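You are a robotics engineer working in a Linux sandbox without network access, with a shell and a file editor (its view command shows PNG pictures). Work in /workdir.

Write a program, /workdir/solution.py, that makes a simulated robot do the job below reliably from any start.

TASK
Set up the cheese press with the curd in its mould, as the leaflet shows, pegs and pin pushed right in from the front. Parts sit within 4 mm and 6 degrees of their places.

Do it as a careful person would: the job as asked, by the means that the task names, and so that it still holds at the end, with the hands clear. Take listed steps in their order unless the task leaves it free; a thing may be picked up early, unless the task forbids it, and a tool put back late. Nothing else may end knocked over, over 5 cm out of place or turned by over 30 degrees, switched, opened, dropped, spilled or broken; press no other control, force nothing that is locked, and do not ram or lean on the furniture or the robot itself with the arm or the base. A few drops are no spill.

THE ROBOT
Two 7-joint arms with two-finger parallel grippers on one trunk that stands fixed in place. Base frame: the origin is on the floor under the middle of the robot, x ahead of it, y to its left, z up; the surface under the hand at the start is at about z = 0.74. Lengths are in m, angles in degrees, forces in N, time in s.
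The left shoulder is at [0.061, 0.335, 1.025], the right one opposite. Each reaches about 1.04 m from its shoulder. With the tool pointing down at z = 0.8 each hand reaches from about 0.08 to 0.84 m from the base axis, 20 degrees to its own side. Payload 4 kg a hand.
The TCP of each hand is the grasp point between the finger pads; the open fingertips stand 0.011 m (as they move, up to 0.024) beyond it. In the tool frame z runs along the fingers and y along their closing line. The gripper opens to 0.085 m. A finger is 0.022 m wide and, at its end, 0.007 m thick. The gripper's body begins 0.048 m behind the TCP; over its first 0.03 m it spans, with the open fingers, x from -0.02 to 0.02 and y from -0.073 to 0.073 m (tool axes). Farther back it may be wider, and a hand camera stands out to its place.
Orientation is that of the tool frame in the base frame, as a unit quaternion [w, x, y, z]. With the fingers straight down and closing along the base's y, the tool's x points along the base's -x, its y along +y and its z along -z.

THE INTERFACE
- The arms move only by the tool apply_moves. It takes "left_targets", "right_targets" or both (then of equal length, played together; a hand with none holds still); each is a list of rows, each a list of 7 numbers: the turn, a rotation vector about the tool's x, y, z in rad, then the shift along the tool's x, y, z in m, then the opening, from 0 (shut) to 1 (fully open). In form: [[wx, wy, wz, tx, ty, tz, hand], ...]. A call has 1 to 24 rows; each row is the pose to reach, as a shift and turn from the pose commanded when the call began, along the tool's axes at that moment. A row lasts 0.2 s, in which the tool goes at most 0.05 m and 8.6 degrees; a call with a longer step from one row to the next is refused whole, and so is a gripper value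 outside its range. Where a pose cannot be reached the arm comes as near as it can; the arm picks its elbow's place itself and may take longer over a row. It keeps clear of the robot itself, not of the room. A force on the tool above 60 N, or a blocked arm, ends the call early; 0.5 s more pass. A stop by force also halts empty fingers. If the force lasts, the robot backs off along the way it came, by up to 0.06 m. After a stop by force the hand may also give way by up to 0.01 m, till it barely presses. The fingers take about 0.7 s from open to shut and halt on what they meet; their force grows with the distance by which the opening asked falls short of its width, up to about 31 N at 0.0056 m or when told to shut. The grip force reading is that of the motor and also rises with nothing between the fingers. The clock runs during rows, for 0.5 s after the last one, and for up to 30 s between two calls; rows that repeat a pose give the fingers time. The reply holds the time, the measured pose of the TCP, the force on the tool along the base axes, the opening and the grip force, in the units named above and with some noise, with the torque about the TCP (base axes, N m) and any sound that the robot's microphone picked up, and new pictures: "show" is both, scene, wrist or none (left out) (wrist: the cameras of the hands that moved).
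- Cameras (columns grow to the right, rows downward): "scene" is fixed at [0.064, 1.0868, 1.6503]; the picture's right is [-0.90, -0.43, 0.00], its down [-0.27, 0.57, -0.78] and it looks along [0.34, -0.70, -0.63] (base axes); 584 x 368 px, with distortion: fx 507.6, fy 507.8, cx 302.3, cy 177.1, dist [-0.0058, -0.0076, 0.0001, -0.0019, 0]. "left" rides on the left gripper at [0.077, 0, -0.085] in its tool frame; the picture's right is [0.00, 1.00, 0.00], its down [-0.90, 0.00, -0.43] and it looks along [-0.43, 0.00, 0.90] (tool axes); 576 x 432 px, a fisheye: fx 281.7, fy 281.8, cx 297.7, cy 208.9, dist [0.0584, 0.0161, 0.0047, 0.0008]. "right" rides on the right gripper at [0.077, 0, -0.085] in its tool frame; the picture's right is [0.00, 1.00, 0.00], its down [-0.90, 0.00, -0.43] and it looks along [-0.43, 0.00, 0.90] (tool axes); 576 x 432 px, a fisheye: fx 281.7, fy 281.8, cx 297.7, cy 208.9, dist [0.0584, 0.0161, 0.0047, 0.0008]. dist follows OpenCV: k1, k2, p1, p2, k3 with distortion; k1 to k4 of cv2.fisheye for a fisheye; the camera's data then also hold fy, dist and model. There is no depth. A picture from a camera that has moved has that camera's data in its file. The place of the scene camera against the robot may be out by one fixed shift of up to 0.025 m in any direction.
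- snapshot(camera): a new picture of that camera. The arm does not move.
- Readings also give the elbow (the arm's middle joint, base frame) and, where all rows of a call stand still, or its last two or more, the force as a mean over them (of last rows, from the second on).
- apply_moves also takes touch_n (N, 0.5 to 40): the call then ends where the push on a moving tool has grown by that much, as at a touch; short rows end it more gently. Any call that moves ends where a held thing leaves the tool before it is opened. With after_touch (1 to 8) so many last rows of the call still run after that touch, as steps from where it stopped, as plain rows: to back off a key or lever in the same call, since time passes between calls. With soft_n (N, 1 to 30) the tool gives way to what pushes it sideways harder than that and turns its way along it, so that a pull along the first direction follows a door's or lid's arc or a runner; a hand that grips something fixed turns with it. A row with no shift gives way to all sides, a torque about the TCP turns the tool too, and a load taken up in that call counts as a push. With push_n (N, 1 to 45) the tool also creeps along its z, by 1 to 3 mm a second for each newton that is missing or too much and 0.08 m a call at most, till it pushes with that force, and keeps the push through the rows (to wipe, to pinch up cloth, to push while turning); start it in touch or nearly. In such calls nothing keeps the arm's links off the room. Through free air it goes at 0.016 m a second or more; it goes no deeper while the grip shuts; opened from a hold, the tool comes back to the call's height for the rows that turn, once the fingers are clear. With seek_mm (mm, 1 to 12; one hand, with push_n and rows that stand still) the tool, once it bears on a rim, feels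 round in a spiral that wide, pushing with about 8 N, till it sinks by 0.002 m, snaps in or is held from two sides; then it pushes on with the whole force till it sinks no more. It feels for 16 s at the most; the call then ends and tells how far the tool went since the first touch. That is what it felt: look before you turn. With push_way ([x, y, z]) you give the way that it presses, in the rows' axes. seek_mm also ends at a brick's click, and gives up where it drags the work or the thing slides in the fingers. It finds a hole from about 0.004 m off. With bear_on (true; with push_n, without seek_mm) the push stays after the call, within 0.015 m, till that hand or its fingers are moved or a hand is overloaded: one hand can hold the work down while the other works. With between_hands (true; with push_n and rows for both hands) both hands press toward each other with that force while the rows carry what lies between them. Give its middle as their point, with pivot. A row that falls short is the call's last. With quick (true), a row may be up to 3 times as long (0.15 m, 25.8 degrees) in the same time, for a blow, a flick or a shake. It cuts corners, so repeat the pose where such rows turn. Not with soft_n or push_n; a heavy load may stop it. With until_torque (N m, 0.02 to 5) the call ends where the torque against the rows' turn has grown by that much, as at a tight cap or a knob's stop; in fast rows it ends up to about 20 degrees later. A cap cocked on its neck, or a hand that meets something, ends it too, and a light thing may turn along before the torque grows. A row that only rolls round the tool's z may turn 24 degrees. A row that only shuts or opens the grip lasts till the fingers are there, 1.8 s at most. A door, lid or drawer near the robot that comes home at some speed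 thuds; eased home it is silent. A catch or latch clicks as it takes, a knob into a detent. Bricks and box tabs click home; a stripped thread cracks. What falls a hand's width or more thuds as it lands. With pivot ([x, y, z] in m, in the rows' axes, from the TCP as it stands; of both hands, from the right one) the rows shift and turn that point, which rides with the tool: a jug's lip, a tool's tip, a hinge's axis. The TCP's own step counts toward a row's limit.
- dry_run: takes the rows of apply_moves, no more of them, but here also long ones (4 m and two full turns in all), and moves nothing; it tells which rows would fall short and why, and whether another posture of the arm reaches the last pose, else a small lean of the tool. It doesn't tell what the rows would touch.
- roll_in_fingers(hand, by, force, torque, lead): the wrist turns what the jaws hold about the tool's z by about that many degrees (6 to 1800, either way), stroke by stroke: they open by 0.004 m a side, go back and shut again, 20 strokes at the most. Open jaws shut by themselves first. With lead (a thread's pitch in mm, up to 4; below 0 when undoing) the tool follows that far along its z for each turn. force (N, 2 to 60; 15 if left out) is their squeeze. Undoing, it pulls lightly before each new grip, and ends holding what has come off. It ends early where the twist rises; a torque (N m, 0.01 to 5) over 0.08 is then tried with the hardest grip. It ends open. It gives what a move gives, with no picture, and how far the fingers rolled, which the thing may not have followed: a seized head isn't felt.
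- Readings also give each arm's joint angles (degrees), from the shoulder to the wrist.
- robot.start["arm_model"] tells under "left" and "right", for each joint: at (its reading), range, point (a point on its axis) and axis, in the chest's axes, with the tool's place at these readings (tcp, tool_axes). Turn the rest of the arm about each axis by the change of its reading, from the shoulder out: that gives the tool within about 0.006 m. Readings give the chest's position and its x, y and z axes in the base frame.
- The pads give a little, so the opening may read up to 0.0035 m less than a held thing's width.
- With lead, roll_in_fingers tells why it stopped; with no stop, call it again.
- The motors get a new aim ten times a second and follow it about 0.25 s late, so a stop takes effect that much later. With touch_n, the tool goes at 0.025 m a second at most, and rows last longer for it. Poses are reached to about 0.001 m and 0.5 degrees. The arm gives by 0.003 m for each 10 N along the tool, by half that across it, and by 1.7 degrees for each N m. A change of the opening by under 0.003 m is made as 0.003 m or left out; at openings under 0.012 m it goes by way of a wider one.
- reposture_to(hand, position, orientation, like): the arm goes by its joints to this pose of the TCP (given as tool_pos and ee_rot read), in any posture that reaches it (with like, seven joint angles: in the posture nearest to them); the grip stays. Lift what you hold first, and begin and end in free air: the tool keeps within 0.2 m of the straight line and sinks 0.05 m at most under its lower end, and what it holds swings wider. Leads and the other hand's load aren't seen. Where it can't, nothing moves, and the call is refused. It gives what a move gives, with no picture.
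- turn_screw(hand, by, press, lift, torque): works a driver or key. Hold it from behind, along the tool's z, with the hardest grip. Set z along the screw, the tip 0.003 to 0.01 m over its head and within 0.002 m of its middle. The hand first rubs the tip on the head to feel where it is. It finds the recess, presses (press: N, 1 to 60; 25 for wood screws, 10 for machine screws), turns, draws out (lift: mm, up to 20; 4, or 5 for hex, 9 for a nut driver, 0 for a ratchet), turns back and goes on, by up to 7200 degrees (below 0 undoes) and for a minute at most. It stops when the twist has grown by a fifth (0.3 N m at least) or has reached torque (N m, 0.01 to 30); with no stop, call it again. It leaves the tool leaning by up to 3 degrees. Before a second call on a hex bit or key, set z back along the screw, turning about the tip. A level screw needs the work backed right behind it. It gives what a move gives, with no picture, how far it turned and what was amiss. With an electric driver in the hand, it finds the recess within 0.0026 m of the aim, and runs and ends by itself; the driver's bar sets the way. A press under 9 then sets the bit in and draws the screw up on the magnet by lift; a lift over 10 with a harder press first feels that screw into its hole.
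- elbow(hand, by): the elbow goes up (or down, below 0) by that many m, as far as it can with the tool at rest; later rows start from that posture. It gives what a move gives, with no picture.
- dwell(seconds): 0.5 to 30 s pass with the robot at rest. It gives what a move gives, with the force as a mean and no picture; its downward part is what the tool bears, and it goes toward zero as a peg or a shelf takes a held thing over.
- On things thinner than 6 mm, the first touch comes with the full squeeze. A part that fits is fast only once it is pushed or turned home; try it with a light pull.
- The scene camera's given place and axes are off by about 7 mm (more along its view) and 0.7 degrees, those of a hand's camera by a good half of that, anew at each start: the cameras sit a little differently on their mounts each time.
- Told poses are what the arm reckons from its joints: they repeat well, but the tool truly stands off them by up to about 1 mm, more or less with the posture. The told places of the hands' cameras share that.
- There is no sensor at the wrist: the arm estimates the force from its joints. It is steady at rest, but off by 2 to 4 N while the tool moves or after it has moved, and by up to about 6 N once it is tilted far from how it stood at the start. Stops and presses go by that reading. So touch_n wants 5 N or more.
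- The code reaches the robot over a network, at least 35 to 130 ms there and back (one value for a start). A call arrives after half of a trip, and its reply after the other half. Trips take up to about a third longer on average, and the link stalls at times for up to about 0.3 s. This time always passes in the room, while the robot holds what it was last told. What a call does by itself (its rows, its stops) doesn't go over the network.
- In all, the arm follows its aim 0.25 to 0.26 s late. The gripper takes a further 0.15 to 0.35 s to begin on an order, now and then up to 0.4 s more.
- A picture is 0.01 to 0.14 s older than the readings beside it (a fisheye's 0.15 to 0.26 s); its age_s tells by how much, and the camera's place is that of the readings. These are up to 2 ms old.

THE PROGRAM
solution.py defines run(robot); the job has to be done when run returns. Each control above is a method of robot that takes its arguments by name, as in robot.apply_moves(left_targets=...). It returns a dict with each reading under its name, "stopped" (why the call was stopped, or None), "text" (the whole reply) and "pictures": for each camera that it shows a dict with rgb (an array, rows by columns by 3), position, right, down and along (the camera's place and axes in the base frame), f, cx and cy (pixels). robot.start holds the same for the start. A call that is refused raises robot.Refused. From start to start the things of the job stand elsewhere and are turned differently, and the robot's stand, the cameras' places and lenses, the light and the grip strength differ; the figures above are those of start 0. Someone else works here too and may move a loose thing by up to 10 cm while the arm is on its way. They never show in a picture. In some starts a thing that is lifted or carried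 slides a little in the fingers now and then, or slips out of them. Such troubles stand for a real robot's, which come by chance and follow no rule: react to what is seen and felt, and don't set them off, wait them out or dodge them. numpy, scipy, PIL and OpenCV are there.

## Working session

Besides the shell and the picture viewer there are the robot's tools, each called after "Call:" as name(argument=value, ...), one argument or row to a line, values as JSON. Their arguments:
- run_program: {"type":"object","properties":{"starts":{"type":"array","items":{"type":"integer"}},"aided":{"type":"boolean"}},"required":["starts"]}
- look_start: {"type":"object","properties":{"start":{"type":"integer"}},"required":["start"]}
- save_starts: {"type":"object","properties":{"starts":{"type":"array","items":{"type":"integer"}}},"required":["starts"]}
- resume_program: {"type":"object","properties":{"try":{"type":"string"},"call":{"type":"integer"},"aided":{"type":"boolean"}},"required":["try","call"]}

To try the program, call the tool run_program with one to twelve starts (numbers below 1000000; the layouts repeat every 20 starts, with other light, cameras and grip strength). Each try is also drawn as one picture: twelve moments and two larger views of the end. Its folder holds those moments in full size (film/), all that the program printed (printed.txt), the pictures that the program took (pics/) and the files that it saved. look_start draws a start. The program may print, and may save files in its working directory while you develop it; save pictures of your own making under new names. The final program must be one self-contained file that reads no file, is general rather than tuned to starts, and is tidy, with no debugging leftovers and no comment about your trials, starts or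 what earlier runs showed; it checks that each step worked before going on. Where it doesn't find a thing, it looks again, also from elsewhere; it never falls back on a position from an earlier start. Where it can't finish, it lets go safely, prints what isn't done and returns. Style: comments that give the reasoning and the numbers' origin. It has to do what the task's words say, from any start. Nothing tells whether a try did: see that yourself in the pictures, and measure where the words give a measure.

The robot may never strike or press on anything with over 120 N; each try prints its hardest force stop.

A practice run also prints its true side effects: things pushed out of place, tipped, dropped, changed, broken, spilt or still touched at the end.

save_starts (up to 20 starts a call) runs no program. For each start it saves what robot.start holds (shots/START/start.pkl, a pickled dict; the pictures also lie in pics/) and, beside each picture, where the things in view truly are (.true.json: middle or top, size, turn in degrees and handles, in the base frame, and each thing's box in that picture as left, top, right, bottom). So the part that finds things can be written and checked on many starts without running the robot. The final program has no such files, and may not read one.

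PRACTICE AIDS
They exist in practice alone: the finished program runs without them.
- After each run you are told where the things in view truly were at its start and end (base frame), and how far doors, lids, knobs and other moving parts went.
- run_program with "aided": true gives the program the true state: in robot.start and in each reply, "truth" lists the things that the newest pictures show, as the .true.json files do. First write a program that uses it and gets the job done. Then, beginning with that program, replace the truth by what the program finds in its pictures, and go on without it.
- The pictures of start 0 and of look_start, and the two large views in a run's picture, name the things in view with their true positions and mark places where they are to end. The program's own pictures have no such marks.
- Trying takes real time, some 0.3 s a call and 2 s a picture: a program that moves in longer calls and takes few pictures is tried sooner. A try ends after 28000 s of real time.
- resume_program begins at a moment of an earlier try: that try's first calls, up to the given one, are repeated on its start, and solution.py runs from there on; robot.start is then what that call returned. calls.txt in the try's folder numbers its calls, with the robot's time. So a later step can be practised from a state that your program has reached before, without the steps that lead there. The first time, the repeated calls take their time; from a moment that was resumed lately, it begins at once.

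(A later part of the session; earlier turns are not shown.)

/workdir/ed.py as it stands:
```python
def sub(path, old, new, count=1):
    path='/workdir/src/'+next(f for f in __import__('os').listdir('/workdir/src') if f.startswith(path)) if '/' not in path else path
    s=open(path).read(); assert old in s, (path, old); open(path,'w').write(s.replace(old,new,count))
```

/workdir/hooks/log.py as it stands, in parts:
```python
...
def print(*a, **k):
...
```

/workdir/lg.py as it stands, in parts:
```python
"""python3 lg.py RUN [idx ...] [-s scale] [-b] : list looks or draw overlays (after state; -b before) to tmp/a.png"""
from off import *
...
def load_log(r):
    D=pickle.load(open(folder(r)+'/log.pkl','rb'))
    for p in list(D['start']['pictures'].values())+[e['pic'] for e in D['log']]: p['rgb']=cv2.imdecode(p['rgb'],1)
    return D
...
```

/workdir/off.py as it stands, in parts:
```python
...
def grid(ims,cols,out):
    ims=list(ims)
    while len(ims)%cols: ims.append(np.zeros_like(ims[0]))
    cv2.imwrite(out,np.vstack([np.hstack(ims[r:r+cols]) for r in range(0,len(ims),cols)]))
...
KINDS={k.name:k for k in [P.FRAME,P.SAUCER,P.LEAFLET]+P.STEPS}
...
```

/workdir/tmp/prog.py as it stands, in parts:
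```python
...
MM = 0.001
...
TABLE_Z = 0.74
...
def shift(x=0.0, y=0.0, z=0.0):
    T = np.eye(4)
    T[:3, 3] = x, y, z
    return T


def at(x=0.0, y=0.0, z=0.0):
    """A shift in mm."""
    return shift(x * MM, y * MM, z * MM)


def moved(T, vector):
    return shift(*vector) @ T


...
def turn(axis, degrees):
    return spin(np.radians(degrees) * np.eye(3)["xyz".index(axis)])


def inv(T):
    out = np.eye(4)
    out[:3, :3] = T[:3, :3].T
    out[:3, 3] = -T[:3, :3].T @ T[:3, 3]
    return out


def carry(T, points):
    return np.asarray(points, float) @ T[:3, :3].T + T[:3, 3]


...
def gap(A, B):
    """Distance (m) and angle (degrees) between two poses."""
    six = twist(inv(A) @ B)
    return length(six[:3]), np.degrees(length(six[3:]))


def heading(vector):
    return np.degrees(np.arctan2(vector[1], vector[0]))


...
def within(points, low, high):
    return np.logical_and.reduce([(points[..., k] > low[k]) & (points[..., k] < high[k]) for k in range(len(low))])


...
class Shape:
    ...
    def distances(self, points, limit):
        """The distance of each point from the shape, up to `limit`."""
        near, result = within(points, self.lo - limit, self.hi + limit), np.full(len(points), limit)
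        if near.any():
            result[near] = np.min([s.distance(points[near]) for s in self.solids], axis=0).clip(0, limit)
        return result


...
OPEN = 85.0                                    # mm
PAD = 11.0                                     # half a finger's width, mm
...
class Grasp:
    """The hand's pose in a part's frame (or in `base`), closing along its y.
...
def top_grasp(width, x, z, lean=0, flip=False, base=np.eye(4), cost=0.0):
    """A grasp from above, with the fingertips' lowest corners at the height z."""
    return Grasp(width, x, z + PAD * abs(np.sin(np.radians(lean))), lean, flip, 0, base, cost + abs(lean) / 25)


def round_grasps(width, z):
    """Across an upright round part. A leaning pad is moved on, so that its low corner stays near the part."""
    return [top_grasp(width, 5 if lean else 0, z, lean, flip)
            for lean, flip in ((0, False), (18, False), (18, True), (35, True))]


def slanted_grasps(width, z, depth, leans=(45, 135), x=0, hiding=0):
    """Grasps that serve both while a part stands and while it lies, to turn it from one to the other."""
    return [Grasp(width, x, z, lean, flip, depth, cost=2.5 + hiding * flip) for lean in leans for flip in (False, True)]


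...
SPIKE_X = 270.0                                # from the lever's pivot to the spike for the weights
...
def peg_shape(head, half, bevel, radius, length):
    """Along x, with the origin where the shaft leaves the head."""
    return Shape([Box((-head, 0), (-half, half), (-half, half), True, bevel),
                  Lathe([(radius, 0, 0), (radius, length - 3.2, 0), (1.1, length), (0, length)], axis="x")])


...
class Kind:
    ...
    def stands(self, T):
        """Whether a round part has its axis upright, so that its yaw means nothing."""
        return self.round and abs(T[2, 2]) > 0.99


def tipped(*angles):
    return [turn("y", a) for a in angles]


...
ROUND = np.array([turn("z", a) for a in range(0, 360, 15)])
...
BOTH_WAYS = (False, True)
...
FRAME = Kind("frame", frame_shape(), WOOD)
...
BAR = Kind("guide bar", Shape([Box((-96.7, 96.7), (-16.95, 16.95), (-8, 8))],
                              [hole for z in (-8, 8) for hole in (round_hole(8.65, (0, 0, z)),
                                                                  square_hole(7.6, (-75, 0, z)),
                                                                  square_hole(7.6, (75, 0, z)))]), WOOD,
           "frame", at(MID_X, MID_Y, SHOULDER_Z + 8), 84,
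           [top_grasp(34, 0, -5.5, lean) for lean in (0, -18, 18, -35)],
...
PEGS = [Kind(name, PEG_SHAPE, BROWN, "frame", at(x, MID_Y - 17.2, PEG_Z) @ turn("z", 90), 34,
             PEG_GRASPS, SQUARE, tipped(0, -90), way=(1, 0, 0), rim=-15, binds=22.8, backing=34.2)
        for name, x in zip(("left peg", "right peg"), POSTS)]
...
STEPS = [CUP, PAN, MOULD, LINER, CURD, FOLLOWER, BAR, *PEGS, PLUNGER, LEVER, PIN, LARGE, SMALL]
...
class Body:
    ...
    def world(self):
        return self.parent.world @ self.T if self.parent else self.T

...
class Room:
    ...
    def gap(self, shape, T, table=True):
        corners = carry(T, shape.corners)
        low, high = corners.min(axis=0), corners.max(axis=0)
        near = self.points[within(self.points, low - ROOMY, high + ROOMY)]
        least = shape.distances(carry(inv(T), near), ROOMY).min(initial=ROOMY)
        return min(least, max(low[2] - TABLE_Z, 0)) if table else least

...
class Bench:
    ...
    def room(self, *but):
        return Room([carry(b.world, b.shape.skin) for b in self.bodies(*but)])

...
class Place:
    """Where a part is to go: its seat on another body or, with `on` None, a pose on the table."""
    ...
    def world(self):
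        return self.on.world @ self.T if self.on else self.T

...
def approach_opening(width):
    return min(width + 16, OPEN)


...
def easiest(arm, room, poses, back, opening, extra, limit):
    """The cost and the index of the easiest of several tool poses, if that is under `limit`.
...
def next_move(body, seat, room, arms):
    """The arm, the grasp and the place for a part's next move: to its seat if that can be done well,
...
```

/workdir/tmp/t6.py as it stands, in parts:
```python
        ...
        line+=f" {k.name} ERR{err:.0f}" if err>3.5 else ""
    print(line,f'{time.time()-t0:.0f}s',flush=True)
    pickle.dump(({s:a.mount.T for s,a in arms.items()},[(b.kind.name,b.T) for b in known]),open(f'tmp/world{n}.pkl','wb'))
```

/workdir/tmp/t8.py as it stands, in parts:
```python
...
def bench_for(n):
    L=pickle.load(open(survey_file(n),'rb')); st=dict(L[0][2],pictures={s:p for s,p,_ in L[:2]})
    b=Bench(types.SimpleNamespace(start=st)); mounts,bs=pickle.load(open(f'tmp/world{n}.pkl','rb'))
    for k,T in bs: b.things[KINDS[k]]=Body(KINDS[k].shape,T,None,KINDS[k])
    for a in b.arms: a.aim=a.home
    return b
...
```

Call:
run_program(
  starts=[82,83,87,89,92,93,95,96],
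)

```text
start 82: the program ran to its end; ended at 671 s after 352 calls; force stops 0; side effects: none; picture: runs/050_start82/film.png
truly, at the start (base frame, m): cheese press frame middle [0.551, -0.073, 0.858], turned -91.0 degrees; whey cup middle [0.363, 0.037, 0.755], turned 2.0 degrees; drip pan middle [0.441, 0.299, 0.748], turned -92.0 degrees; cheese mould middle [0.702, 0.383, 0.765], turned -135.0 degrees; mould liner middle [0.768, 0.042, 0.769], turned 14.0 degrees; curd round middle [0.623, 0.22, 0.757], turned -108.0 degrees; mould follower middle [0.648, -0.302, 0.757], turned 62.0 degrees; guide bar middle [0.442, -0.422, 0.748], turned -99.0 degrees; locking peg middle [0.558, -0.327, 0.747], turned -127.0 degrees; locking peg middle [0.646, -0.385, 0.747], turned -123.0 degrees; plunger middle [0.56, -0.435, 0.781], turned -71.0 degrees; press lever middle [0.361, -0.177, 0.772], turned -86.0 degrees; pivot pin middle [0.53, -0.492, 0.747], turned -112.0 degrees; large press weight middle [0.633, -0.571, 0.748], turned -149.0 degrees; small press weight middle [0.36, -0.413, 0.747], turned 44.0 degrees; curd saucer middle [0.52, 0.155, 0.744], turned -90.0 degrees
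truly, at the end (base frame, m): cheese press frame middle [0.551, -0.073, 0.858], turned -91.0 degrees; whey cup middle [0.492, -0.018, 0.775], turned 1.0 degrees; drip pan middle [0.57, -0.018, 0.802], turned -90.0 degrees; cheese mould middle [0.585, -0.019, 0.823], turned 170.0 degrees; mould liner middle [0.585, -0.021, 0.831], turned 74.0 degrees; mould follower middle [0.583, -0.02, 0.857], turned 28.0 degrees; guide bar middle [0.584, -0.018, 0.908], turned -91.0 degrees; locking peg middle [0.581, -0.256, 0.747], turned -82.0 degrees; locking peg middle [0.646, -0.385, 0.747], turned -123.0 degrees; plunger middle [0.56, -0.435, 0.781], turned -71.0 degrees; press lever middle [0.361, -0.177, 0.772], turned -86.0 degrees; pivot pin middle [0.53, -0.492, 0.747], turned -112.0 degrees; large press weight middle [0.633, -0.571, 0.748], turned -149.0 degrees; small press weight middle [0.36, -0.413, 0.747], turned 44.0 degrees; leaflet middle [0.838, -0.295, 0.873], turned -90.0 degrees; curd saucer middle [0.52, 0.155, 0.744], turned -90.0 degrees
the drip pan slipped. found[450.4 300.1 747.6]tilt0 the mould slipped. found[687.8 290.1 765.1]tilt0 DROP[722.7  29.  998.2] the liner slipped. found[ 706.7 -145.4  772. ]tilt86 DROP[ 532.4 -307.   988.4] the left peg slipped. found[ 580.8 -255.4  746.9]tilt0 no hand can get at the left peg. no hand can get at the left peg. no hand can get at the left peg. no hand can get at the left peg. no hand can get at the left peg. 
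[end call 352 811s]

start 83: the program ran to its end; ended at 1279 s after 734 calls; force stops 0; side effects: none; picture: runs/050_start83/film.png
truly, at the start (base frame, m): 
truly, at the end (base frame, m): cheese press frame middle [0.595, 0.096, 0.858], turned -92.0 degrees; whey cup middle [0.538, 0.153, 0.775], turned 128.0 degrees; drip pan middle [0.616, 0.15, 0.802], turned -92.0 degrees; cheese mould middle [0.631, 0.15, 0.823], turned -167.0 degrees; mould liner middle [0.632, 0.15, 0.831], turned -114.0 degrees; mould follower middle [0.633, 0.151, 0.857], turned 154.0 degrees; guide bar middle [0.631, 0.149, 0.908], turned -92.0 degrees; locking peg middle [0.619, 0.075, 0.92], turned -92.0 degrees; locking peg middle [0.624, 0.225, 0.92], turned -95.0 degrees; plunger middle [0.631, 0.15, 0.91], turned 165.0 degrees; press lever middle [0.627, 0.085, 0.981], turned -92.0 degrees; pivot pin middle [0.628, 0.225, 0.963], turned -92.0 degrees; large press weight middle [0.621, -0.046, 0.977], turned -8.0 degrees; small press weight middle [0.621, -0.046, 0.992], turned -2.0 degrees; curd saucer middle [0.52, 0.355, 0.744], turned -90.0 degrees
DROP[816.7 197.8 931.9] the curd slipped. found[817.1 196.9 758.3]tilt0 DROP[511.9 -50.5 880.1] the left peg slipped. found[ 502.5 -174.6  767.8]tilt90 DROP[ 578.  -176.4  855.7] the plunger slipped. found[ 681.1 -110.9  752. ]tilt84 DROP[403.1  90.1 940.3] the lever slipped. found[402.4 128.7 771.7]tilt0 in-NOT:38.0 DROP[ 597.9 -286.8  938.1] the small weight slipped. found[ 599.3 -283.   746.7]tilt0 The press is set up. 
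[end call 734 1779s]

start 87: the program ran to its end; ended at 565 s after 313 calls; force stops 0; side effects: none; picture: runs/050_start87/film.png
truly, at the start (base frame, m): cheese press frame middle [0.437, 0.044, 0.858], turned -87.0 degrees; whey cup middle [0.695, 0.423, 0.755], turned -78.0 degrees; drip pan middle [0.345, 0.349, 0.748], turned 11.0 degrees; cheese mould middle [0.363, 0.495, 0.765], turned -51.0 degrees; mould liner middle [0.618, 0.122, 0.769], turned -53.0 degrees; curd round middle [0.484, 0.357, 0.761], turned -77.0 degrees; mould follower middle [0.599, -0.174, 0.757], turned 49.0 degrees; guide bar middle [0.521, -0.456, 0.748], turned 8.0 degrees; locking peg middle [0.423, -0.185, 0.747], turned -90.0 degrees; locking peg middle [0.458, -0.229, 0.747], turned -106.0 degrees; plunger middle [0.462, -0.307, 0.781], turned -64.0 degrees; press lever middle [0.258, -0.03, 0.772], turned 90.0 degrees; pivot pin middle [0.496, -0.173, 0.747], turned -117.0 degrees; large press weight middle [0.316, -0.282, 0.748], turned 34.0 degrees; small press weight middle [0.358, -0.188, 0.747], turned 148.0 degrees; curd saucer middle [0.484, 0.357, 0.744], turned -77.0 degrees
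truly, at the end (base frame, m): cheese press frame middle [0.437, 0.044, 0.858], turned -87.0 degrees; whey cup middle [0.375, 0.095, 0.775], turned -150.0 degrees; drip pan middle [0.452, 0.099, 0.802], turned -87.0 degrees; cheese mould middle [0.468, 0.1, 0.823], turned -92.0 degrees; mould liner middle [0.469, 0.101, 0.831], turned -52.0 degrees; mould follower middle [0.469, 0.101, 0.857], turned 23.0 degrees; guide bar middle [0.467, 0.1, 0.908], turned 93.0 degrees; locking peg middle [0.363, -0.149, 0.747], turned -74.0 degrees; locking peg middle [0.454, 0.175, 0.92], turned -87.0 degrees; plunger middle [0.462, -0.307, 0.781], turned -64.0 degrees; press lever middle [0.258, -0.03, 0.772], turned 90.0 degrees; pivot pin middle [0.496, -0.173, 0.747], turned -117.0 degrees; large press weight middle [0.316, -0.282, 0.748], turned 34.0 degrees; small press weight middle [0.358, -0.188, 0.747], turned 148.0 degrees; curd saucer middle [0.484, 0.357, 0.744], turned -77.0 degrees; leaflet middle [0.77, -0.292, 0.873], turned -91.0 degrees
the mould is no longer where it was. found[441.3 532.5 764.8]tilt0 DROP[386.7 -70.4 884.8] the right peg slipped. found[ 362.  -149.4  747. ]tilt0 no hand can get at the right peg. no hand can get at the right peg. no hand can get at the right peg. no hand can get at the right peg. no hand can get at the right peg. 
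[end call 313 762s]

start 89: the program ran to its end; ended at 1176 s after 667 calls; force stops 0; side effects: none; picture: runs/050_start89/film.png
truly, at the start (base frame, m): 
truly, at the end (base frame, m): cheese press frame middle [0.509, 0.069, 0.858], turned 1.0 degrees; whey cup middle [0.455, 0.009, 0.775], turned 54.0 degrees; drip pan middle [0.454, 0.086, 0.802], turned 1.0 degrees; cheese mould middle [0.454, 0.1, 0.823], turned -53.0 degrees; mould liner middle [0.453, 0.1, 0.831], turned 89.0 degrees; mould follower middle [0.452, 0.101, 0.857], turned 178.0 degrees; guide bar middle [0.453, 0.102, 0.908], turned -179.0 degrees; locking peg middle [0.528, 0.093, 0.92], turned 1.0 degrees; locking peg middle [0.379, 0.092, 0.92], turned -179.0 degrees; plunger middle [0.452, 0.102, 0.91], turned 79.0 degrees; press lever middle [0.519, 0.102, 0.981], turned 0.0 degrees; pivot pin middle [0.378, 0.095, 0.963], turned -180.0 degrees; large press weight middle [0.649, 0.103, 0.977], turned 91.0 degrees; small press weight middle [0.65, 0.103, 0.992], turned -180.0 degrees; curd saucer middle [0.47, 0.305, 0.744], turned -90.0 degrees
DROP[378.3  18.1 939.9] the left peg slipped. found[ 367.  -109.5  747. ]tilt0 UNWINDl[-157.  -16. -103.]>[-23.   6.  11.] DROP[ 413.4 -201.1  874.8] the pivot pin slipped. found[ 397.  -268.5  746.8]tilt0 DROP[ 530.2 -326.   936.9] the large weight slipped. found[ 476.3 -388.3  748. ]tilt0 DROP[ 585.3 -295.8  839.6] the small weight slipped. found[ 577.3 -329.4  746.7]tilt0 the small weight slipped. found[ 577.5 -330.3  746.8]tilt0 The press is set up. 
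[end call 667 1596s]

start 92: the program ran to its end; ended at 1064 s after 588 calls; force stops 0; side effects: none; picture: runs/050_start92/film.png
truly, at the start (base frame, m): cheese press frame middle [0.447, 0.005, 0.858], turned -90.0 degrees; whey cup middle [0.307, 0.186, 0.755], turned -2.0 degrees; drip pan middle [0.35, 0.475, 0.748], turned 92.0 degrees; cheese mould middle [0.499, 0.418, 0.765], turned 2.0 degrees; mould liner middle [0.704, 0.27, 0.769], turned 95.0 degrees; curd round middle [0.409, 0.282, 0.761], turned -93.0 degrees; mould follower middle [0.617, -0.088, 0.757], turned -135.0 degrees; guide bar middle [0.325, -0.306, 0.748], turned -109.0 degrees; locking peg middle [0.52, -0.245, 0.747], turned -73.0 degrees; locking peg middle [0.421, -0.289, 0.747], turned -94.0 degrees; plunger middle [0.493, -0.31, 0.781], turned -68.0 degrees; press lever middle [0.286, -0.023, 0.772], turned -90.0 degrees; pivot pin middle [0.429, -0.372, 0.747], turned -88.0 degrees; large press weight middle [0.634, -0.219, 0.748], turned -160.0 degrees; small press weight middle [0.515, -0.369, 0.747], turned -98.0 degrees; curd saucer middle [0.409, 0.282, 0.744], turned -93.0 degrees
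truly, at the end (base frame, m): cheese press frame middle [0.448, 0.005, 0.858], turned -90.0 degrees; whey cup middle [0.388, 0.06, 0.775], turned 57.0 degrees; drip pan middle [0.467, 0.06, 0.802], turned -90.0 degrees; cheese mould middle [0.481, 0.06, 0.823], turned -103.0 degrees; mould liner middle [0.481, 0.059, 0.831], turned 92.0 degrees; mould follower middle [0.481, 0.059, 0.857], turned -106.0 degrees; guide bar middle [0.481, 0.06, 0.908], turned -90.0 degrees; locking peg middle [0.47, 0.135, 0.919], turned 111.0 degrees; locking peg middle [0.472, -0.015, 0.92], turned -90.0 degrees; plunger middle [0.586, -0.151, 0.752], turned -53.0 degrees; press lever middle [0.285, -0.024, 0.772], turned -89.0 degrees; pivot pin middle [0.429, -0.372, 0.747], turned -88.0 degrees; large press weight middle [0.634, -0.219, 0.748], turned -160.0 degrees; small press weight middle [0.515, -0.369, 0.747], turned -98.0 degrees; leaflet middle [0.84, -0.167, 0.873], turned -90.0 degrees; curd saucer middle [0.409, 0.282, 0.744], turned -93.0 degrees
the whey cup slipped. found[297.  176.  755.6]tilt0 DROP[288.5 480.8 928.4] the drip pan slipped. found[348.3 473.7 747.9]tilt0 DROP[ 624.   193.1 1046.6] the liner slipped. found[621.2 390.9 771.9]tilt86 DROP[ 361.7 -220.4  994.9] the guide bar slipped. found[ 328.  -248.   748.1]tilt0 DROP[ 629.7   -8.2 1039.2] the left peg slipped. found[629.7  10.2 747. ]tilt0 DROP[ 507.4 -172.6 1021.6] the plunger slipped. found[ 586.2 -150.6  752.1]tilt84 no hand can get at the plunger. no hand can get at the plunger. no hand can get at the plunger. no hand can get at the plunger. no hand can get at the plunger. 
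[end call 588 1380s]

start 93: the program ran to its end; ended at 1786 s after 925 calls; force stops 0; side effects: none; picture: runs/050_start93/film.png
truly, at the start (base frame, m): cheese press frame middle [0.518, -0.05, 0.858], turned 175.0 degrees; whey cup middle [0.262, 0.204, 0.755], turned -172.0 degrees; drip pan middle [0.327, 0.352, 0.748], turned 57.0 degrees; cheese mould middle [0.632, 0.315, 0.765], turned -90.0 degrees; mould liner middle [0.526, 0.188, 0.769], turned -151.0 degrees; curd round middle [0.368, 0.155, 0.761], turned -60.0 degrees; mould follower middle [0.434, -0.553, 0.757], turned -29.0 degrees; guide bar middle [0.355, -0.412, 0.748], turned -92.0 degrees; locking peg middle [0.516, -0.328, 0.747], turned -64.0 degrees; locking peg middle [0.426, -0.312, 0.747], turned -64.0 degrees; plunger middle [0.528, -0.443, 0.781], turned -62.0 degrees; press lever middle [0.26, -0.184, 0.772], turned -97.0 degrees; pivot pin middle [0.446, -0.447, 0.747], turned -68.0 degrees; large press weight middle [0.393, -0.239, 0.748], turned 151.0 degrees; small press weight middle [0.512, -0.609, 0.747], turned -74.0 degrees; leaflet middle [0.743, -0.465, 0.873], turned -91.0 degrees
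truly, at the end (base frame, m): cheese press frame middle [0.518, -0.05, 0.858], turned 175.0 degrees; whey cup middle [0.578, 0.003, 0.775], turned -102.0 degrees; drip pan middle [0.571, -0.073, 0.802], turned 175.0 degrees; cheese mould middle [0.571, -0.088, 0.823], turned 129.0 degrees; mould liner middle [0.57, -0.088, 0.831], turned -143.0 degrees; mould follower middle [0.57, -0.088, 0.857], turned -18.0 degrees; guide bar middle [0.57, -0.088, 0.908], turned 175.0 degrees; locking peg middle [0.645, -0.086, 0.92], turned 174.0 degrees; locking peg middle [0.496, -0.072, 0.92], turned 175.0 degrees; plunger middle [0.571, -0.088, 0.91], turned -32.0 degrees; press lever middle [0.408, -0.141, 0.792], turned -121.0 degrees; pivot pin middle [0.446, -0.447, 0.747], turned -68.0 degrees; large press weight middle [0.393, -0.239, 0.748], turned 151.0 degrees; small press weight middle [0.512, -0.609, 0.747], turned -74.0 degrees; curd saucer middle [0.368, 0.155, 0.744], turned -60.0 degrees
DROP[ 552.7 -218.1 1038.6] the left peg slipped. found[ 512.2 -233.6  747. ]tilt0 DROP[ 449.1 -106.   993.5] the lever slipped. the lever is nowhere to be seen. the lever is nowhere to be seen. the lever is nowhere to be seen. the lever is nowhere to be seen. the lever is nowhere to be seen. the lever is nowhere to be seen. 
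[end call 925 2017s]

start 95: the program ran to its end; ended at 146 s after 67 calls; force stops 0; side effects: none; picture: runs/050_start95/film.png
truly, at the start (base frame, m): cheese press frame middle [0.439, 0.007, 0.858], turned -89.0 degrees; whey cup middle [0.316, 0.254, 0.755], turned -35.0 degrees; drip pan middle [0.306, 0.496, 0.748], turned -155.0 degrees; cheese mould middle [0.542, 0.372, 0.765], turned -1.0 degrees; mould liner middle [0.74, 0.102, 0.769], turned -45.0 degrees; curd round middle [0.445, 0.5, 0.757], turned 157.0 degrees; mould follower middle [0.525, -0.215, 0.757], turned 37.0 degrees; guide bar middle [0.295, -0.391, 0.748], turned 113.0 degrees; locking peg middle [0.423, -0.203, 0.747], turned -83.0 degrees; locking peg middle [0.42, -0.249, 0.747], turned -95.0 degrees; plunger middle [0.545, -0.353, 0.781], turned -66.0 degrees; press lever middle [0.264, 0.021, 0.772], turned -96.0 degrees; pivot pin middle [0.431, -0.348, 0.747], turned -106.0 degrees; large press weight middle [0.338, -0.222, 0.748], turned 105.0 degrees; small press weight middle [0.607, -0.234, 0.747], turned 25.0 degrees; curd saucer middle [0.42, 0.255, 0.744], turned -90.0 degrees
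truly, at the end (base frame, m): cheese press frame middle [0.439, 0.007, 0.858], turned -89.0 degrees; whey cup middle [0.259, 0.216, 0.755], turned 158.0 degrees; drip pan middle [0.306, 0.496, 0.748], turned -155.0 degrees; cheese mould middle [0.542, 0.372, 0.765], turned -1.0 degrees; mould liner middle [0.74, 0.102, 0.769], turned -45.0 degrees; curd round middle [0.445, 0.5, 0.757], turned 157.0 degrees; mould follower middle [0.525, -0.215, 0.757], turned 37.0 degrees; guide bar middle [0.295, -0.391, 0.748], turned 113.0 degrees; locking peg middle [0.423, -0.203, 0.747], turned -83.0 degrees; locking peg middle [0.42, -0.249, 0.747], turned -95.0 degrees; plunger middle [0.545, -0.353, 0.781], turned -66.0 degrees; press lever middle [0.264, 0.021, 0.772], turned -96.0 degrees; pivot pin middle [0.431, -0.348, 0.747], turned -106.0 degrees; large press weight middle [0.338, -0.222, 0.748], turned 105.0 degrees; small press weight middle [0.607, -0.234, 0.747], turned 25.0 degrees; curd saucer middle [0.42, 0.255, 0.744], turned -90.0 degrees
DROP[359.7 116.2 916.8] the whey cup slipped. found[259.2 215.6 755.5]tilt180 no hand can get at the whey cup. no hand can get at the whey cup. no hand can get at the whey cup. no hand can get at the whey cup. no hand can get at the whey cup. 
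[end call 67 158s]

start 96: the program ran to its end; ended at 135 s after 63 calls; force stops 0; side effects: none; picture: runs/050_start96/film.png
truly, at the start (base frame, m): cheese press frame middle [0.605, 0.058, 0.858], turned 11.0 degrees; whey cup middle [0.35, 0.121, 0.755], turned 44.0 degrees; drip pan middle [0.382, 0.401, 0.748], turned -16.0 degrees; cheese mould middle [0.602, 0.47, 0.765], turned -63.0 degrees; mould liner middle [0.632, 0.323, 0.769], turned -7.0 degrees; curd round middle [0.551, 0.37, 0.757], turned 1.0 degrees; mould follower middle [0.46, -0.16, 0.757], turned 100.0 degrees; guide bar middle [0.506, -0.47, 0.748], turned -62.0 degrees; locking peg middle [0.568, -0.138, 0.747], turned -69.0 degrees; locking peg middle [0.473, -0.3, 0.747], turned -108.0 degrees; plunger middle [0.61, -0.291, 0.781], turned -81.0 degrees; press lever middle [0.353, -0.099, 0.772], turned -77.0 degrees; pivot pin middle [0.395, -0.367, 0.747], turned -83.0 degrees; large press weight middle [0.385, -0.302, 0.748], turned 145.0 degrees; small press weight middle [0.639, -0.454, 0.747], turned -55.0 degrees; curd saucer middle [0.47, 0.255, 0.744], turned -90.0 degrees
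truly, at the end (base frame, m): 
DROP[ 444.7   62.6 1041.3] the whey cup slipped. found[381.7 206.6 755.5]tilt180 no hand can get at the whey cup. no hand can get at the whey cup. no hand can get at the whey cup. no hand can get at the whey cup. no hand can get at the whey cup. 
[end call 63 149s]
```

```bash
cd /workdir; export OMP_NUM_THREADS=1 OPENBLAS_NUM_THREADS=1 PYTHONPATH=$PYTHONPATH:/workdir:/workdir/tmp; cp -r src tmp/src_ctx9b; cat > tmp/t26.py <<'EOF'
from lg import *
ims=[]
for r,i in (('050_start82',-1),('050_start87',-1),('050_start92',-1),('050_start93',None),('050_start93',None),('050_start95',-1)):
    D=load_log(r)
    if i is None:
        ks=[k for k,e in enumerate(D['log']) if e['step']=='lever' and e['who'].startswith('look_at')]; i=ks[len(ims)-3]
    ims.append(np.ascontiguousarray(D['log'][i]['pic']['rgb'][:300,:,::-1])); cv2.putText(ims[-1],f'{r} {i}',(4,14),0,0.5,(255,255,0),1)
grid(ims,3,'tmp/a.png')
EOF
python3 tmp/t26.py; cat tmp/t8.py | head -50
```

```text
from off import *
from prog import *
import os
def bench_for(n):
    L=pickle.load(open(survey_file(n),'rb')); st=dict(L[0][2],pictures={s:p for s,p,_ in L[:2]})
    b=Bench(types.SimpleNamespace(start=st)); mounts,bs=pickle.load(open(f'tmp/world{n}.pkl','rb'))
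    for k,T in bs: b.things[KINDS[k]]=Body(KINDS[k].shape,T,None,KINDS[k])
    for a in b.arms: a.aim=a.home
    return b
def moves(b,kind):
    body=b.things[kind]; seat=Place(kind,b.things[KINDS[kind.on]],kind.seat); out=[]; t0=time.time()
    room=b.room(body)
    for hop in range(4):
        try: arm,g,place=next_move(body,seat,room,b.arms)
        except NoWay as e: out.append('XX('+str(e)+')'); break
        p=easiest_pick(arm,room,body,g)[0]; q,k=easiest_put(arm,room,place,g.T,g.width)
        out.append(f"{arm.side[0]}{kind.grasps.index(g)}:{p:.1f}+{q:.1f}"+('R' if kind.backing and k%3 else ''))
        if place is seat: break
        body.T=place.T
    if kind.backing and not out[-1].startswith('XX'):
        T=seat.world@kind.alike[k]@g.T; h=b.other(arm)
        o=holding_poses(h,room,seat,arm,T,4)
        out.append(f'H{len(o)}'+(f"{(carry(inv(b.things[FRAME].T),o[0][1][:3,3])[:2]*1e3).round().astype(int)}{angle_between(o[0][1][:3,2],-UP):.0f}:{o[0][0]:.1f}" if o else 'XX'))
        c,arm,lean,flip=easiest_clamp(seat,kind.span+12,room,b.arms); out.append(f'SQ{arm.side[0]}{lean},{flip:d}:{c:.1f}' if arm else 'SQXX')
    body.T,body.parent=seat.T,seat.on
    dt=time.time()-t0
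    return '>'.join(out)+(f'[{dt:.0f}s]' if dt>3 else '')
if __name__=='__main__':
  for n in map(int,sys.argv[1:]):
    b=bench_for(n); line=f'{n:2d}'
    for kind in STEPS:
        if os.environ.get('ONLY') and not kind.backing:
            x=b.things[kind]; x.T,x.parent=kind.seat,b.things[KINDS[kind.on]]; continue
        line+=f" {kind.name.split()[-1][:4] if kind not in(LARGE,SMALL) else kind.name[:3]} "+moves(b,kind)
    print(line,flush=True)
```

View /workdir/tmp/a.png

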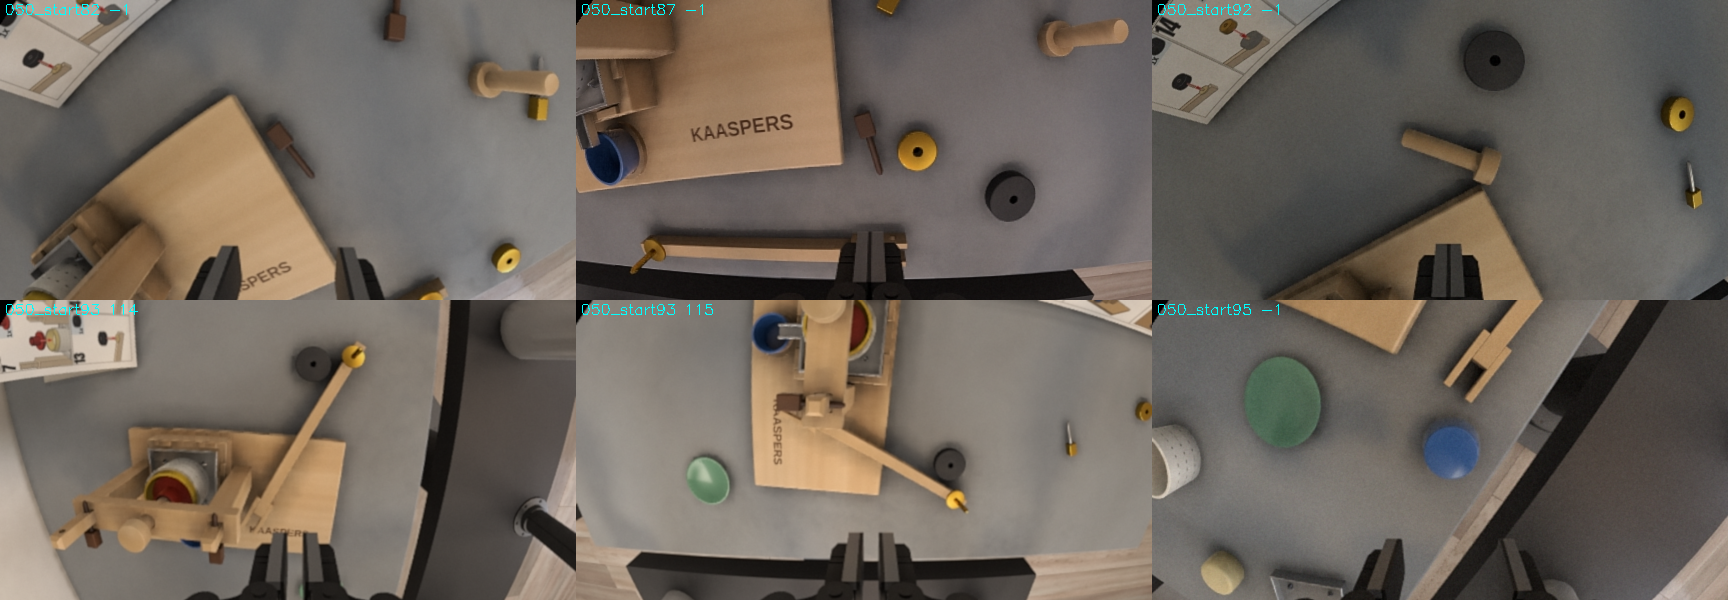

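```bash
cd /workdir; export OMP_NUM_THREADS=1 OPENBLAS_NUM_THREADS=1 PYTHONPATH=$PYTHONPATH:/workdir:/workdir/tmp
cat > tmp/e4.py <<'EOF'
from ed import sub
sub('b', '''        self.width, self.cost = width, cost
''', '''        self.width, self.opening, self.cost = width, min(width + 16, OPEN), cost
''')
sub('b', '''

# ---------------------------------------------------------------- the press and its parts
''', '''

def makeshift(grasps):
    """Grasps that only serve to get a dropped part out of an awkward spot. The fingers open less for them."""
    for grasp in grasps:
        grasp.opening, grasp.cost = min(grasp.width + 8, OPEN), grasp.cost + 14
    return grasps


# ---------------------------------------------------------------- the press and its parts
''')
sub('b', '''# The pads stay 2.5 mm behind the head's face, so that the head, not a finger, meets the wood.
PEG_GRASPS = [top_grasp(14, -2.5 - PAD * np.cos(np.radians(lean)), -5, lean, flip, cost=cost)
              for lean, flip, cost in ((0, False, 0.9), (15, False, 0), (30, False, 0),
                                       (30, True, 0.8), (45, True, 0.8), (60, True, 0.8), (0, True, 5), (15, True, 3))]
PEG_GRASPS += slanted_grasps(14, 3, 0, [-45, -25], x=-10)
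PEG_SHAPE = peg_shape(19.7, 6.92, 1.4, 2.93, 35.8)
''', '''# The pads stay 2.5 mm behind the head's face, so that the head, not a finger, meets the wood.
PEG_GRASPS = [top_grasp(14, -2.5 - PAD * np.cos(np.radians(lean)), -5, lean, flip, cost=cost)
              for lean, flip, cost in ((0, False, 0.9), (15, False, 0), (30, False, 0),
                                       (30, True, 0.8), (45, True, 0.8), (60, True, 0.8), (0, True, 5), (15, True, 3))]
PEG_GRASPS += slanted_grasps(14, 3, 0, [-45, -25], x=-10)
# By the shaft, or from end to end: the peg is 55.5 mm long and the pin 58.7.
PEG_GRASPS += makeshift([top_grasp(width, x, -4.5, 0, flip, base) for flip in BOTH_WAYS for width, x, base in (
    (6, 18, np.eye(4)), *((57, x, at(8.5) @ turn("z", 90)) for x in (-7, 0, 7)))])
PEG_SHAPE = peg_shape(19.7, 6.92, 1.4, 2.93, 35.8)
''')
sub('b', '''round_grasps(51.5, 11) + slanted_grasps(50, 17, 8), ROUND''', '''round_grasps(51.5, 11) + slanted_grasps(50, 17, 8, [45]) + slanted_grasps(49, 12, 8, [135]),
           ROUND''')
sub('b', '''           [top_grasp(34, 0, -5.5, lean) for lean in (0, -18, 18, -35)],
           np.array([turn("z", a) @ turn("x", b) for a in (0, 180) for b in (0, 180)]), rim=-20)
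''', '''           [top_grasp(34, 0, -5.5, lean) for lean in (0, -18, 18, -35)]
           + makeshift([top_grasp(34, x, -5.5) for x in (-60, 60)] + [top_grasp(16, 0, 9, base=turn("x", 90))]),
           np.array([turn("z", a) @ turn("x", b) for a in (0, 180) for b in (0, 180)]),
           [turn("x", a) for a in (0, 50, 90)], rim=-20)    # off its edge and let go at 50 degrees, it falls flat
''')
sub('b', '''(35, 45, 55), hiding=2.5),
''', '''(35, 45, 55), hiding=2.5)
               + makeshift(slanted_grasps(16, 20, 5, [90]) + slanted_grasps(16, 45, 5, [90])
                           + [top_grasp(12.6, 0, 10, 0, flip, at(z=75.7) @ turn("x", 90)) for flip in BOTH_WAYS]),
''')
sub('b', '''             [top_grasp(15, 110, 3, lean, flip, cost=1.5 * flip) for lean in (0, -18, 18, -35) for flip in BOTH_WAYS],
             rim=-20,''', '''             [top_grasp(15, 110, 3, lean, flip, cost=1.5 * flip) for lean in (0, -18, 18, -35) for flip in BOTH_WAYS]
             + makeshift([top_grasp(15, x, 3, 0, flip) for x in (65, 160, 210) for flip in BOTH_WAYS]
                         + [Grasp(6.4, 0, 44, lean, flip, 7, at(SPIKE_X) @ turn("z", 90))    # by the spike
                            for lean in (-45, 45) for flip in BOTH_WAYS]),
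             rests=[turn("x", a) for a in (0, -90, 90)], rim=-20,''')
sub('b', '''round_grasps(47.5, 2.5), ROUND, push=-1)''', '''round_grasps(47.5, 2.5) + makeshift(slanted_grasps(47.5, 8, 5, [45])), ROUND, tipped(0, 90), push=-1)''')
sub('b', '''round_grasps(33.5, 2.5), ROUND, push=-1)''', '''round_grasps(33.5, 2.5) + makeshift(slanted_grasps(33.5, 7, 5, [45])), ROUND, tipped(0, 90), push=-1)''')
sub('g', '''def approach_opening(width):
    return min(width + 16, OPEN)


''', '')
sub('g', '''    return easiest(arm, room, poses, back, approach_opening(grasp.width),
                   np.where(lowest > TABLE_Z + 0.8 * MM, 0, np.inf), limit)''', '''    return easiest(arm, room, poses, back, grasp.opening, np.where(lowest > TABLE_Z + 0.8 * MM, 0, np.inf), limit)''')
sub('h', 'approach_opening(grasp.width)', 'grasp.opening', 9)
EOF
python3 tmp/e4.py; grep -n approach_opening src/* hooks/*.py | head; ls tmp/world*.pkl | tr '\n' ' '
cat > tmp/t27.py <<'EOF'
"""random dropped poses: can the planner get the part to its seat?  t27.py layout n [kind...]"""
from t8 import *
n,N=int(sys.argv[1]),int(sys.argv[2]); only=sys.argv[3:]
b=bench_for(n); rng=np.random.default_rng(n)
for kind in STEPS:
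    body=b.things[kind]; seat=Place(kind,b.things[KINDS[kind.on]],kind.seat); room=b.room(body); start=carry(body.T,kind.shape.middle)
    if kind is not PEGS[1] and (not only or any(o in kind.name for o in only)):
      for r,rest in enumerate(kind.rests):
        if kind is BAR and r==1: continue
        res=[]; t0=time.time()
        for near in [0,1]*N:
            for _ in range(3000):
                c=moved(rest,carry(rest,kind.shape.middle)*(-1,-1,0)); s=rng.uniform(0,1)
                p=start[:2]*(1-s)+s*seat.world[:2,3]+rng.normal(0,0.07,2)
                T=shift(*p,TABLE_Z)@turn('z',rng.uniform(0,360)*(not kind.stands(rest)))@c; g=room.gap(kind.shape,T,table=False)
                inside=b.things[FRAME].shape.distances(carry(inv(b.things[FRAME].T)@T,kind.shape.middle[None]+0),0.02)[0]<0.001 or within(carry(inv(b.things[FRAME].T)@T,kind.shape.middle[None]),(-.165,-.097),(.165,.097))[0]
                if not inside and carry(T,kind.shape.corners)[:,0].min()>0.21 and (0.0005<g<0.012 if near else g>=0.0199): break
            body.T=T; out=''
            for hop in range(4):
                try: arm,g,place=next_move(body,seat,room,b.arms)
                except NoWay as e: out+='X' if 'get at' in str(e) else 'Y'; out+=f'({p[0]:.2f},{p[1]:.2f})'; break
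                out+=f'{kind.grasps.index(g)}'+('' if place is seat else '>')
                if place is seat: break
                body.T=place.T
                if kind is BAR and 0.5<place.T[2,2]<0.9: body.T=shift(*place.T[:2,3],TABLE_Z)@turn('z',heading(place.T[:3,0]))@kind.rests[0]
            else: out+='LOOP'
            res.append(out)
        print(n,kind.name[-6:],r,' '.join(res[::2]),'|',' '.join(res[1::2]),f'{time.time()-t0:.0f}s',flush=True)
    body.T,body.parent=seat.T,seat.on
EOF
python3 -c "import off"; (timeout 550 python3 tmp/t27.py 0 3 > tmp/o0.txt 2>&1 &  sleep 3; timeout 550 python3 tmp/t27.py 7 3 > tmp/o1.txt 2>&1; wait); cat tmp/o0.txt tmp/o1.txt
```

```text
tmp/world0.pkl tmp/world1.pkl tmp/world10.pkl tmp/world11.pkl tmp/world12.pkl tmp/world13.pkl tmp/world14.pkl tmp/world15.pkl tmp/world16.pkl tmp/world17.pkl tmp/world18.pkl tmp/world19.pkl tmp/world2.pkl tmp/world3.pkl tmp/world4.pkl tmp/world5.pkl tmp/world6.pkl tmp/world7.pkl tmp/world8.pkl tmp/world9.pkl 0 ey cup 0 0 0 0 | 0 0 2 4s
0 ey cup 1 3 X(0.31,0.17) 5>0 | 3 4 X(0.34,-0.14) 6s
0 ey cup 2 7>3 7>3 7>3 | 7>3 7>3 7>3 24s
0 ip pan 0 1 1 1 | 1 1 2 1s
0 mould 0 0 0 0 | 0 0 0 4s
0 mould 1 4>0 5>0 X(0.67,0.27) | X(0.61,0.20) 3>0 X(0.61,0.18) 5s
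0 mould 2 6>Y(0.60,0.39) 6>Y(0.58,0.54) 6>Y(0.59,0.49) | 7>5>0 7>5>0 7>5>0 17s
0 liner 0 0 0 0 | 0 0 0 4s
0 liner 1 4>0 5>0 Y(0.63,0.31) | 5>0 3>0 5>0 9s
0 liner 2 7>5>0 7>5>0 7>5>0 | 7>5>0 7>5>0 7>5>0 23s
0 curd 0 0 0 0 | 0 0 0 3s
0 curd 1 5>0 X(0.53,0.23) 5>0 | X(0.60,0.13) 5>0 X(0.41,0.33) 3s
0 llower 0 0 0 0 | 0 0 0 3s
0 llower 1 Y(0.61,-0.16) Y(0.60,-0.19) X(0.55,-0.20) | Y(0.69,-0.08) Y(0.55,-0.17) X(0.60,0.02) 8s
0 llower 2 6>Y(0.63,-0.05) 6>Y(0.56,-0.20) 6>Y(0.65,-0.29) | 7>Y(0.40,0.20) 7>Y(0.50,0.20) 7>Y(0.61,-0.05) 28s
0 de bar 0 2 2 0 | 2 3 2 1s
0 de bar 2 6>0 6>0 6>0 | 6>0 6>0 6>0 26s
0 ft peg 0 1>2 1 1 | 1 19>1 16>2 48s
0 ft peg 1 8>2 9>2 8>2 | X(0.58,0.15) X(0.48,-0.16) X(0.44,-0.16) 51s
0 lunger 0 0>8 0>10 3>6 | 0>8 3>6 X(0.76,-0.24) 11s
0 lunger 1 16>6 8 10 | 16>8 10 16>8 11s
0 lever 0 0 0 0 | 0 9>0 15>0 3s
0 lever 1 16>0 17>0 16>0 | 16>0 X(0.33,0.18) 16>0 4s
0 lever 2 14>4 X(0.31,-0.04) 15>0 | 14>4 15>0 X(0.58,0.13) 5s
0 ot pin 0 11>1 0 0 | 1 8>1 13>1 86s
0 ot pin 1 8>1 8>1 8>1 | X(0.59,-0.14) X(0.58,0.00) X(0.58,-0.00) 64s
0 weight 0 0 0 0 | 2 0 X(0.52,-0.17) 1s
0 weight 1 5>0 X(0.63,-0.25) 5>0 | 5>0 X(0.50,-0.18) 5>0 6s
0 weight 0 0 0 0 | 0 0 0 2s
0 weight 1 5>0 X(0.62,-0.14) 5>0 | X(0.59,-0.09) X(0.56,-0.17) X(0.53,-0.16) 4s
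7 ey cup 0 0 0 0 | 0 0 1 5s
7 ey cup 1 3 3 5>0 | X(0.55,0.15) 7>3 5>0 14s
7 ey cup 2 7>3 7>1 7>3 | 7>3 7>3 7>3 32s
7 ip pan 0 1 1 2 | 1 1 X(0.41,0.30) 1s
7 mould 0 0 1>0 0 | 0 0 0 4s
7 mould 1 5>0 4>0 5>0 | 3>0 5>0 5>0 7s
7 mould 2 7>Y(0.36,0.30) 7>Y(0.42,0.43) 6>Y(0.38,0.28) | 7>Y(0.44,0.25) 6>4>0 7>Y(0.47,0.25) 17s
7 liner 0 0 0 2 | 0 0 0 3s
7 liner 1 4>0 4>0 4>0 | Y(0.58,0.01) 4>0 4>0 7s
7 liner 2 7>Y(0.69,0.05) 7>Y(0.63,0.14) 7>Y(0.71,-0.03) | 7>Y(0.57,0.08) 7>Y(0.57,0.16) 7>Y(0.57,0.17) 23s
7 curd 0 0 0 0 | 1 1 0 4s
7 curd 1 5>0 5>0 5>0 | X(0.40,0.23) 5>0 X(0.52,0.25) 4s
7 llower 0 0 0 0 | 0 0 0 3s
7 llower 1 Y(0.71,-0.01) Y(0.57,-0.18) X(0.60,-0.10) | X(0.64,-0.08) Y(0.56,-0.10) Y(0.57,-0.02) 10s
7 llower 2 6>Y(0.60,0.19) 6>Y(0.63,-0.06) 6>Y(0.59,-0.16) | 7>Y(0.46,-0.25) 6>Y(0.52,-0.15) 6>Y(0.57,-0.07) 30s
7 de bar 0 0 0 0 | 0 0 0 1s
7 de bar 2 6>0 6>0 6>0 | 6>0 6>0 6>0 32s
7 ft peg 0 1 1 1 | 17>1 10>1 16>2 49s
7 ft peg 1 8>1 9>1 9>1 | X(0.48,-0.14) 8>1 X(0.28,-0.14) 61s
7 lunger 0 3>6 3>6 0>10 | 3>6 3>6 3>6 10s
7 lunger 1 3>10 1>6 8 | 11 10 16>6 6s
7 lever 0 0 0 0 | 0 16>0 16>0 4s
7 lever 1 17>0 16>0 17>0 | X(0.35,0.35) 16>0 16>0 3s
7 lever 2 15>0 14>0 X(0.28,-0.00) | X(0.32,0.15) 14>0 X(0.59,0.18) 4s
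7 ot pin 0 0 7 11>1 | 0 1 X(0.54,0.14) 54s
7 ot pin 1 8>1 8>1 X(0.60,-0.02) | X(0.33,0.06) X(0.51,-0.13) X(0.55,-0.05) 52s
7 weight 0 1 0 1 | 2 2 1 1s
7 weight 1 5>0 4>0 X(0.42,-0.21) | 5>0 5>0 X(0.44,-0.14) 8s
7 weight 0 0 0 0 | 0 0 X(0.47,-0.14) 2s
7 weight 1 X(0.51,-0.18) 5>0 X(0.38,-0.21) | X(0.32,-0.05) X(0.38,-0.15) X(0.45,-0.14) 3s
```

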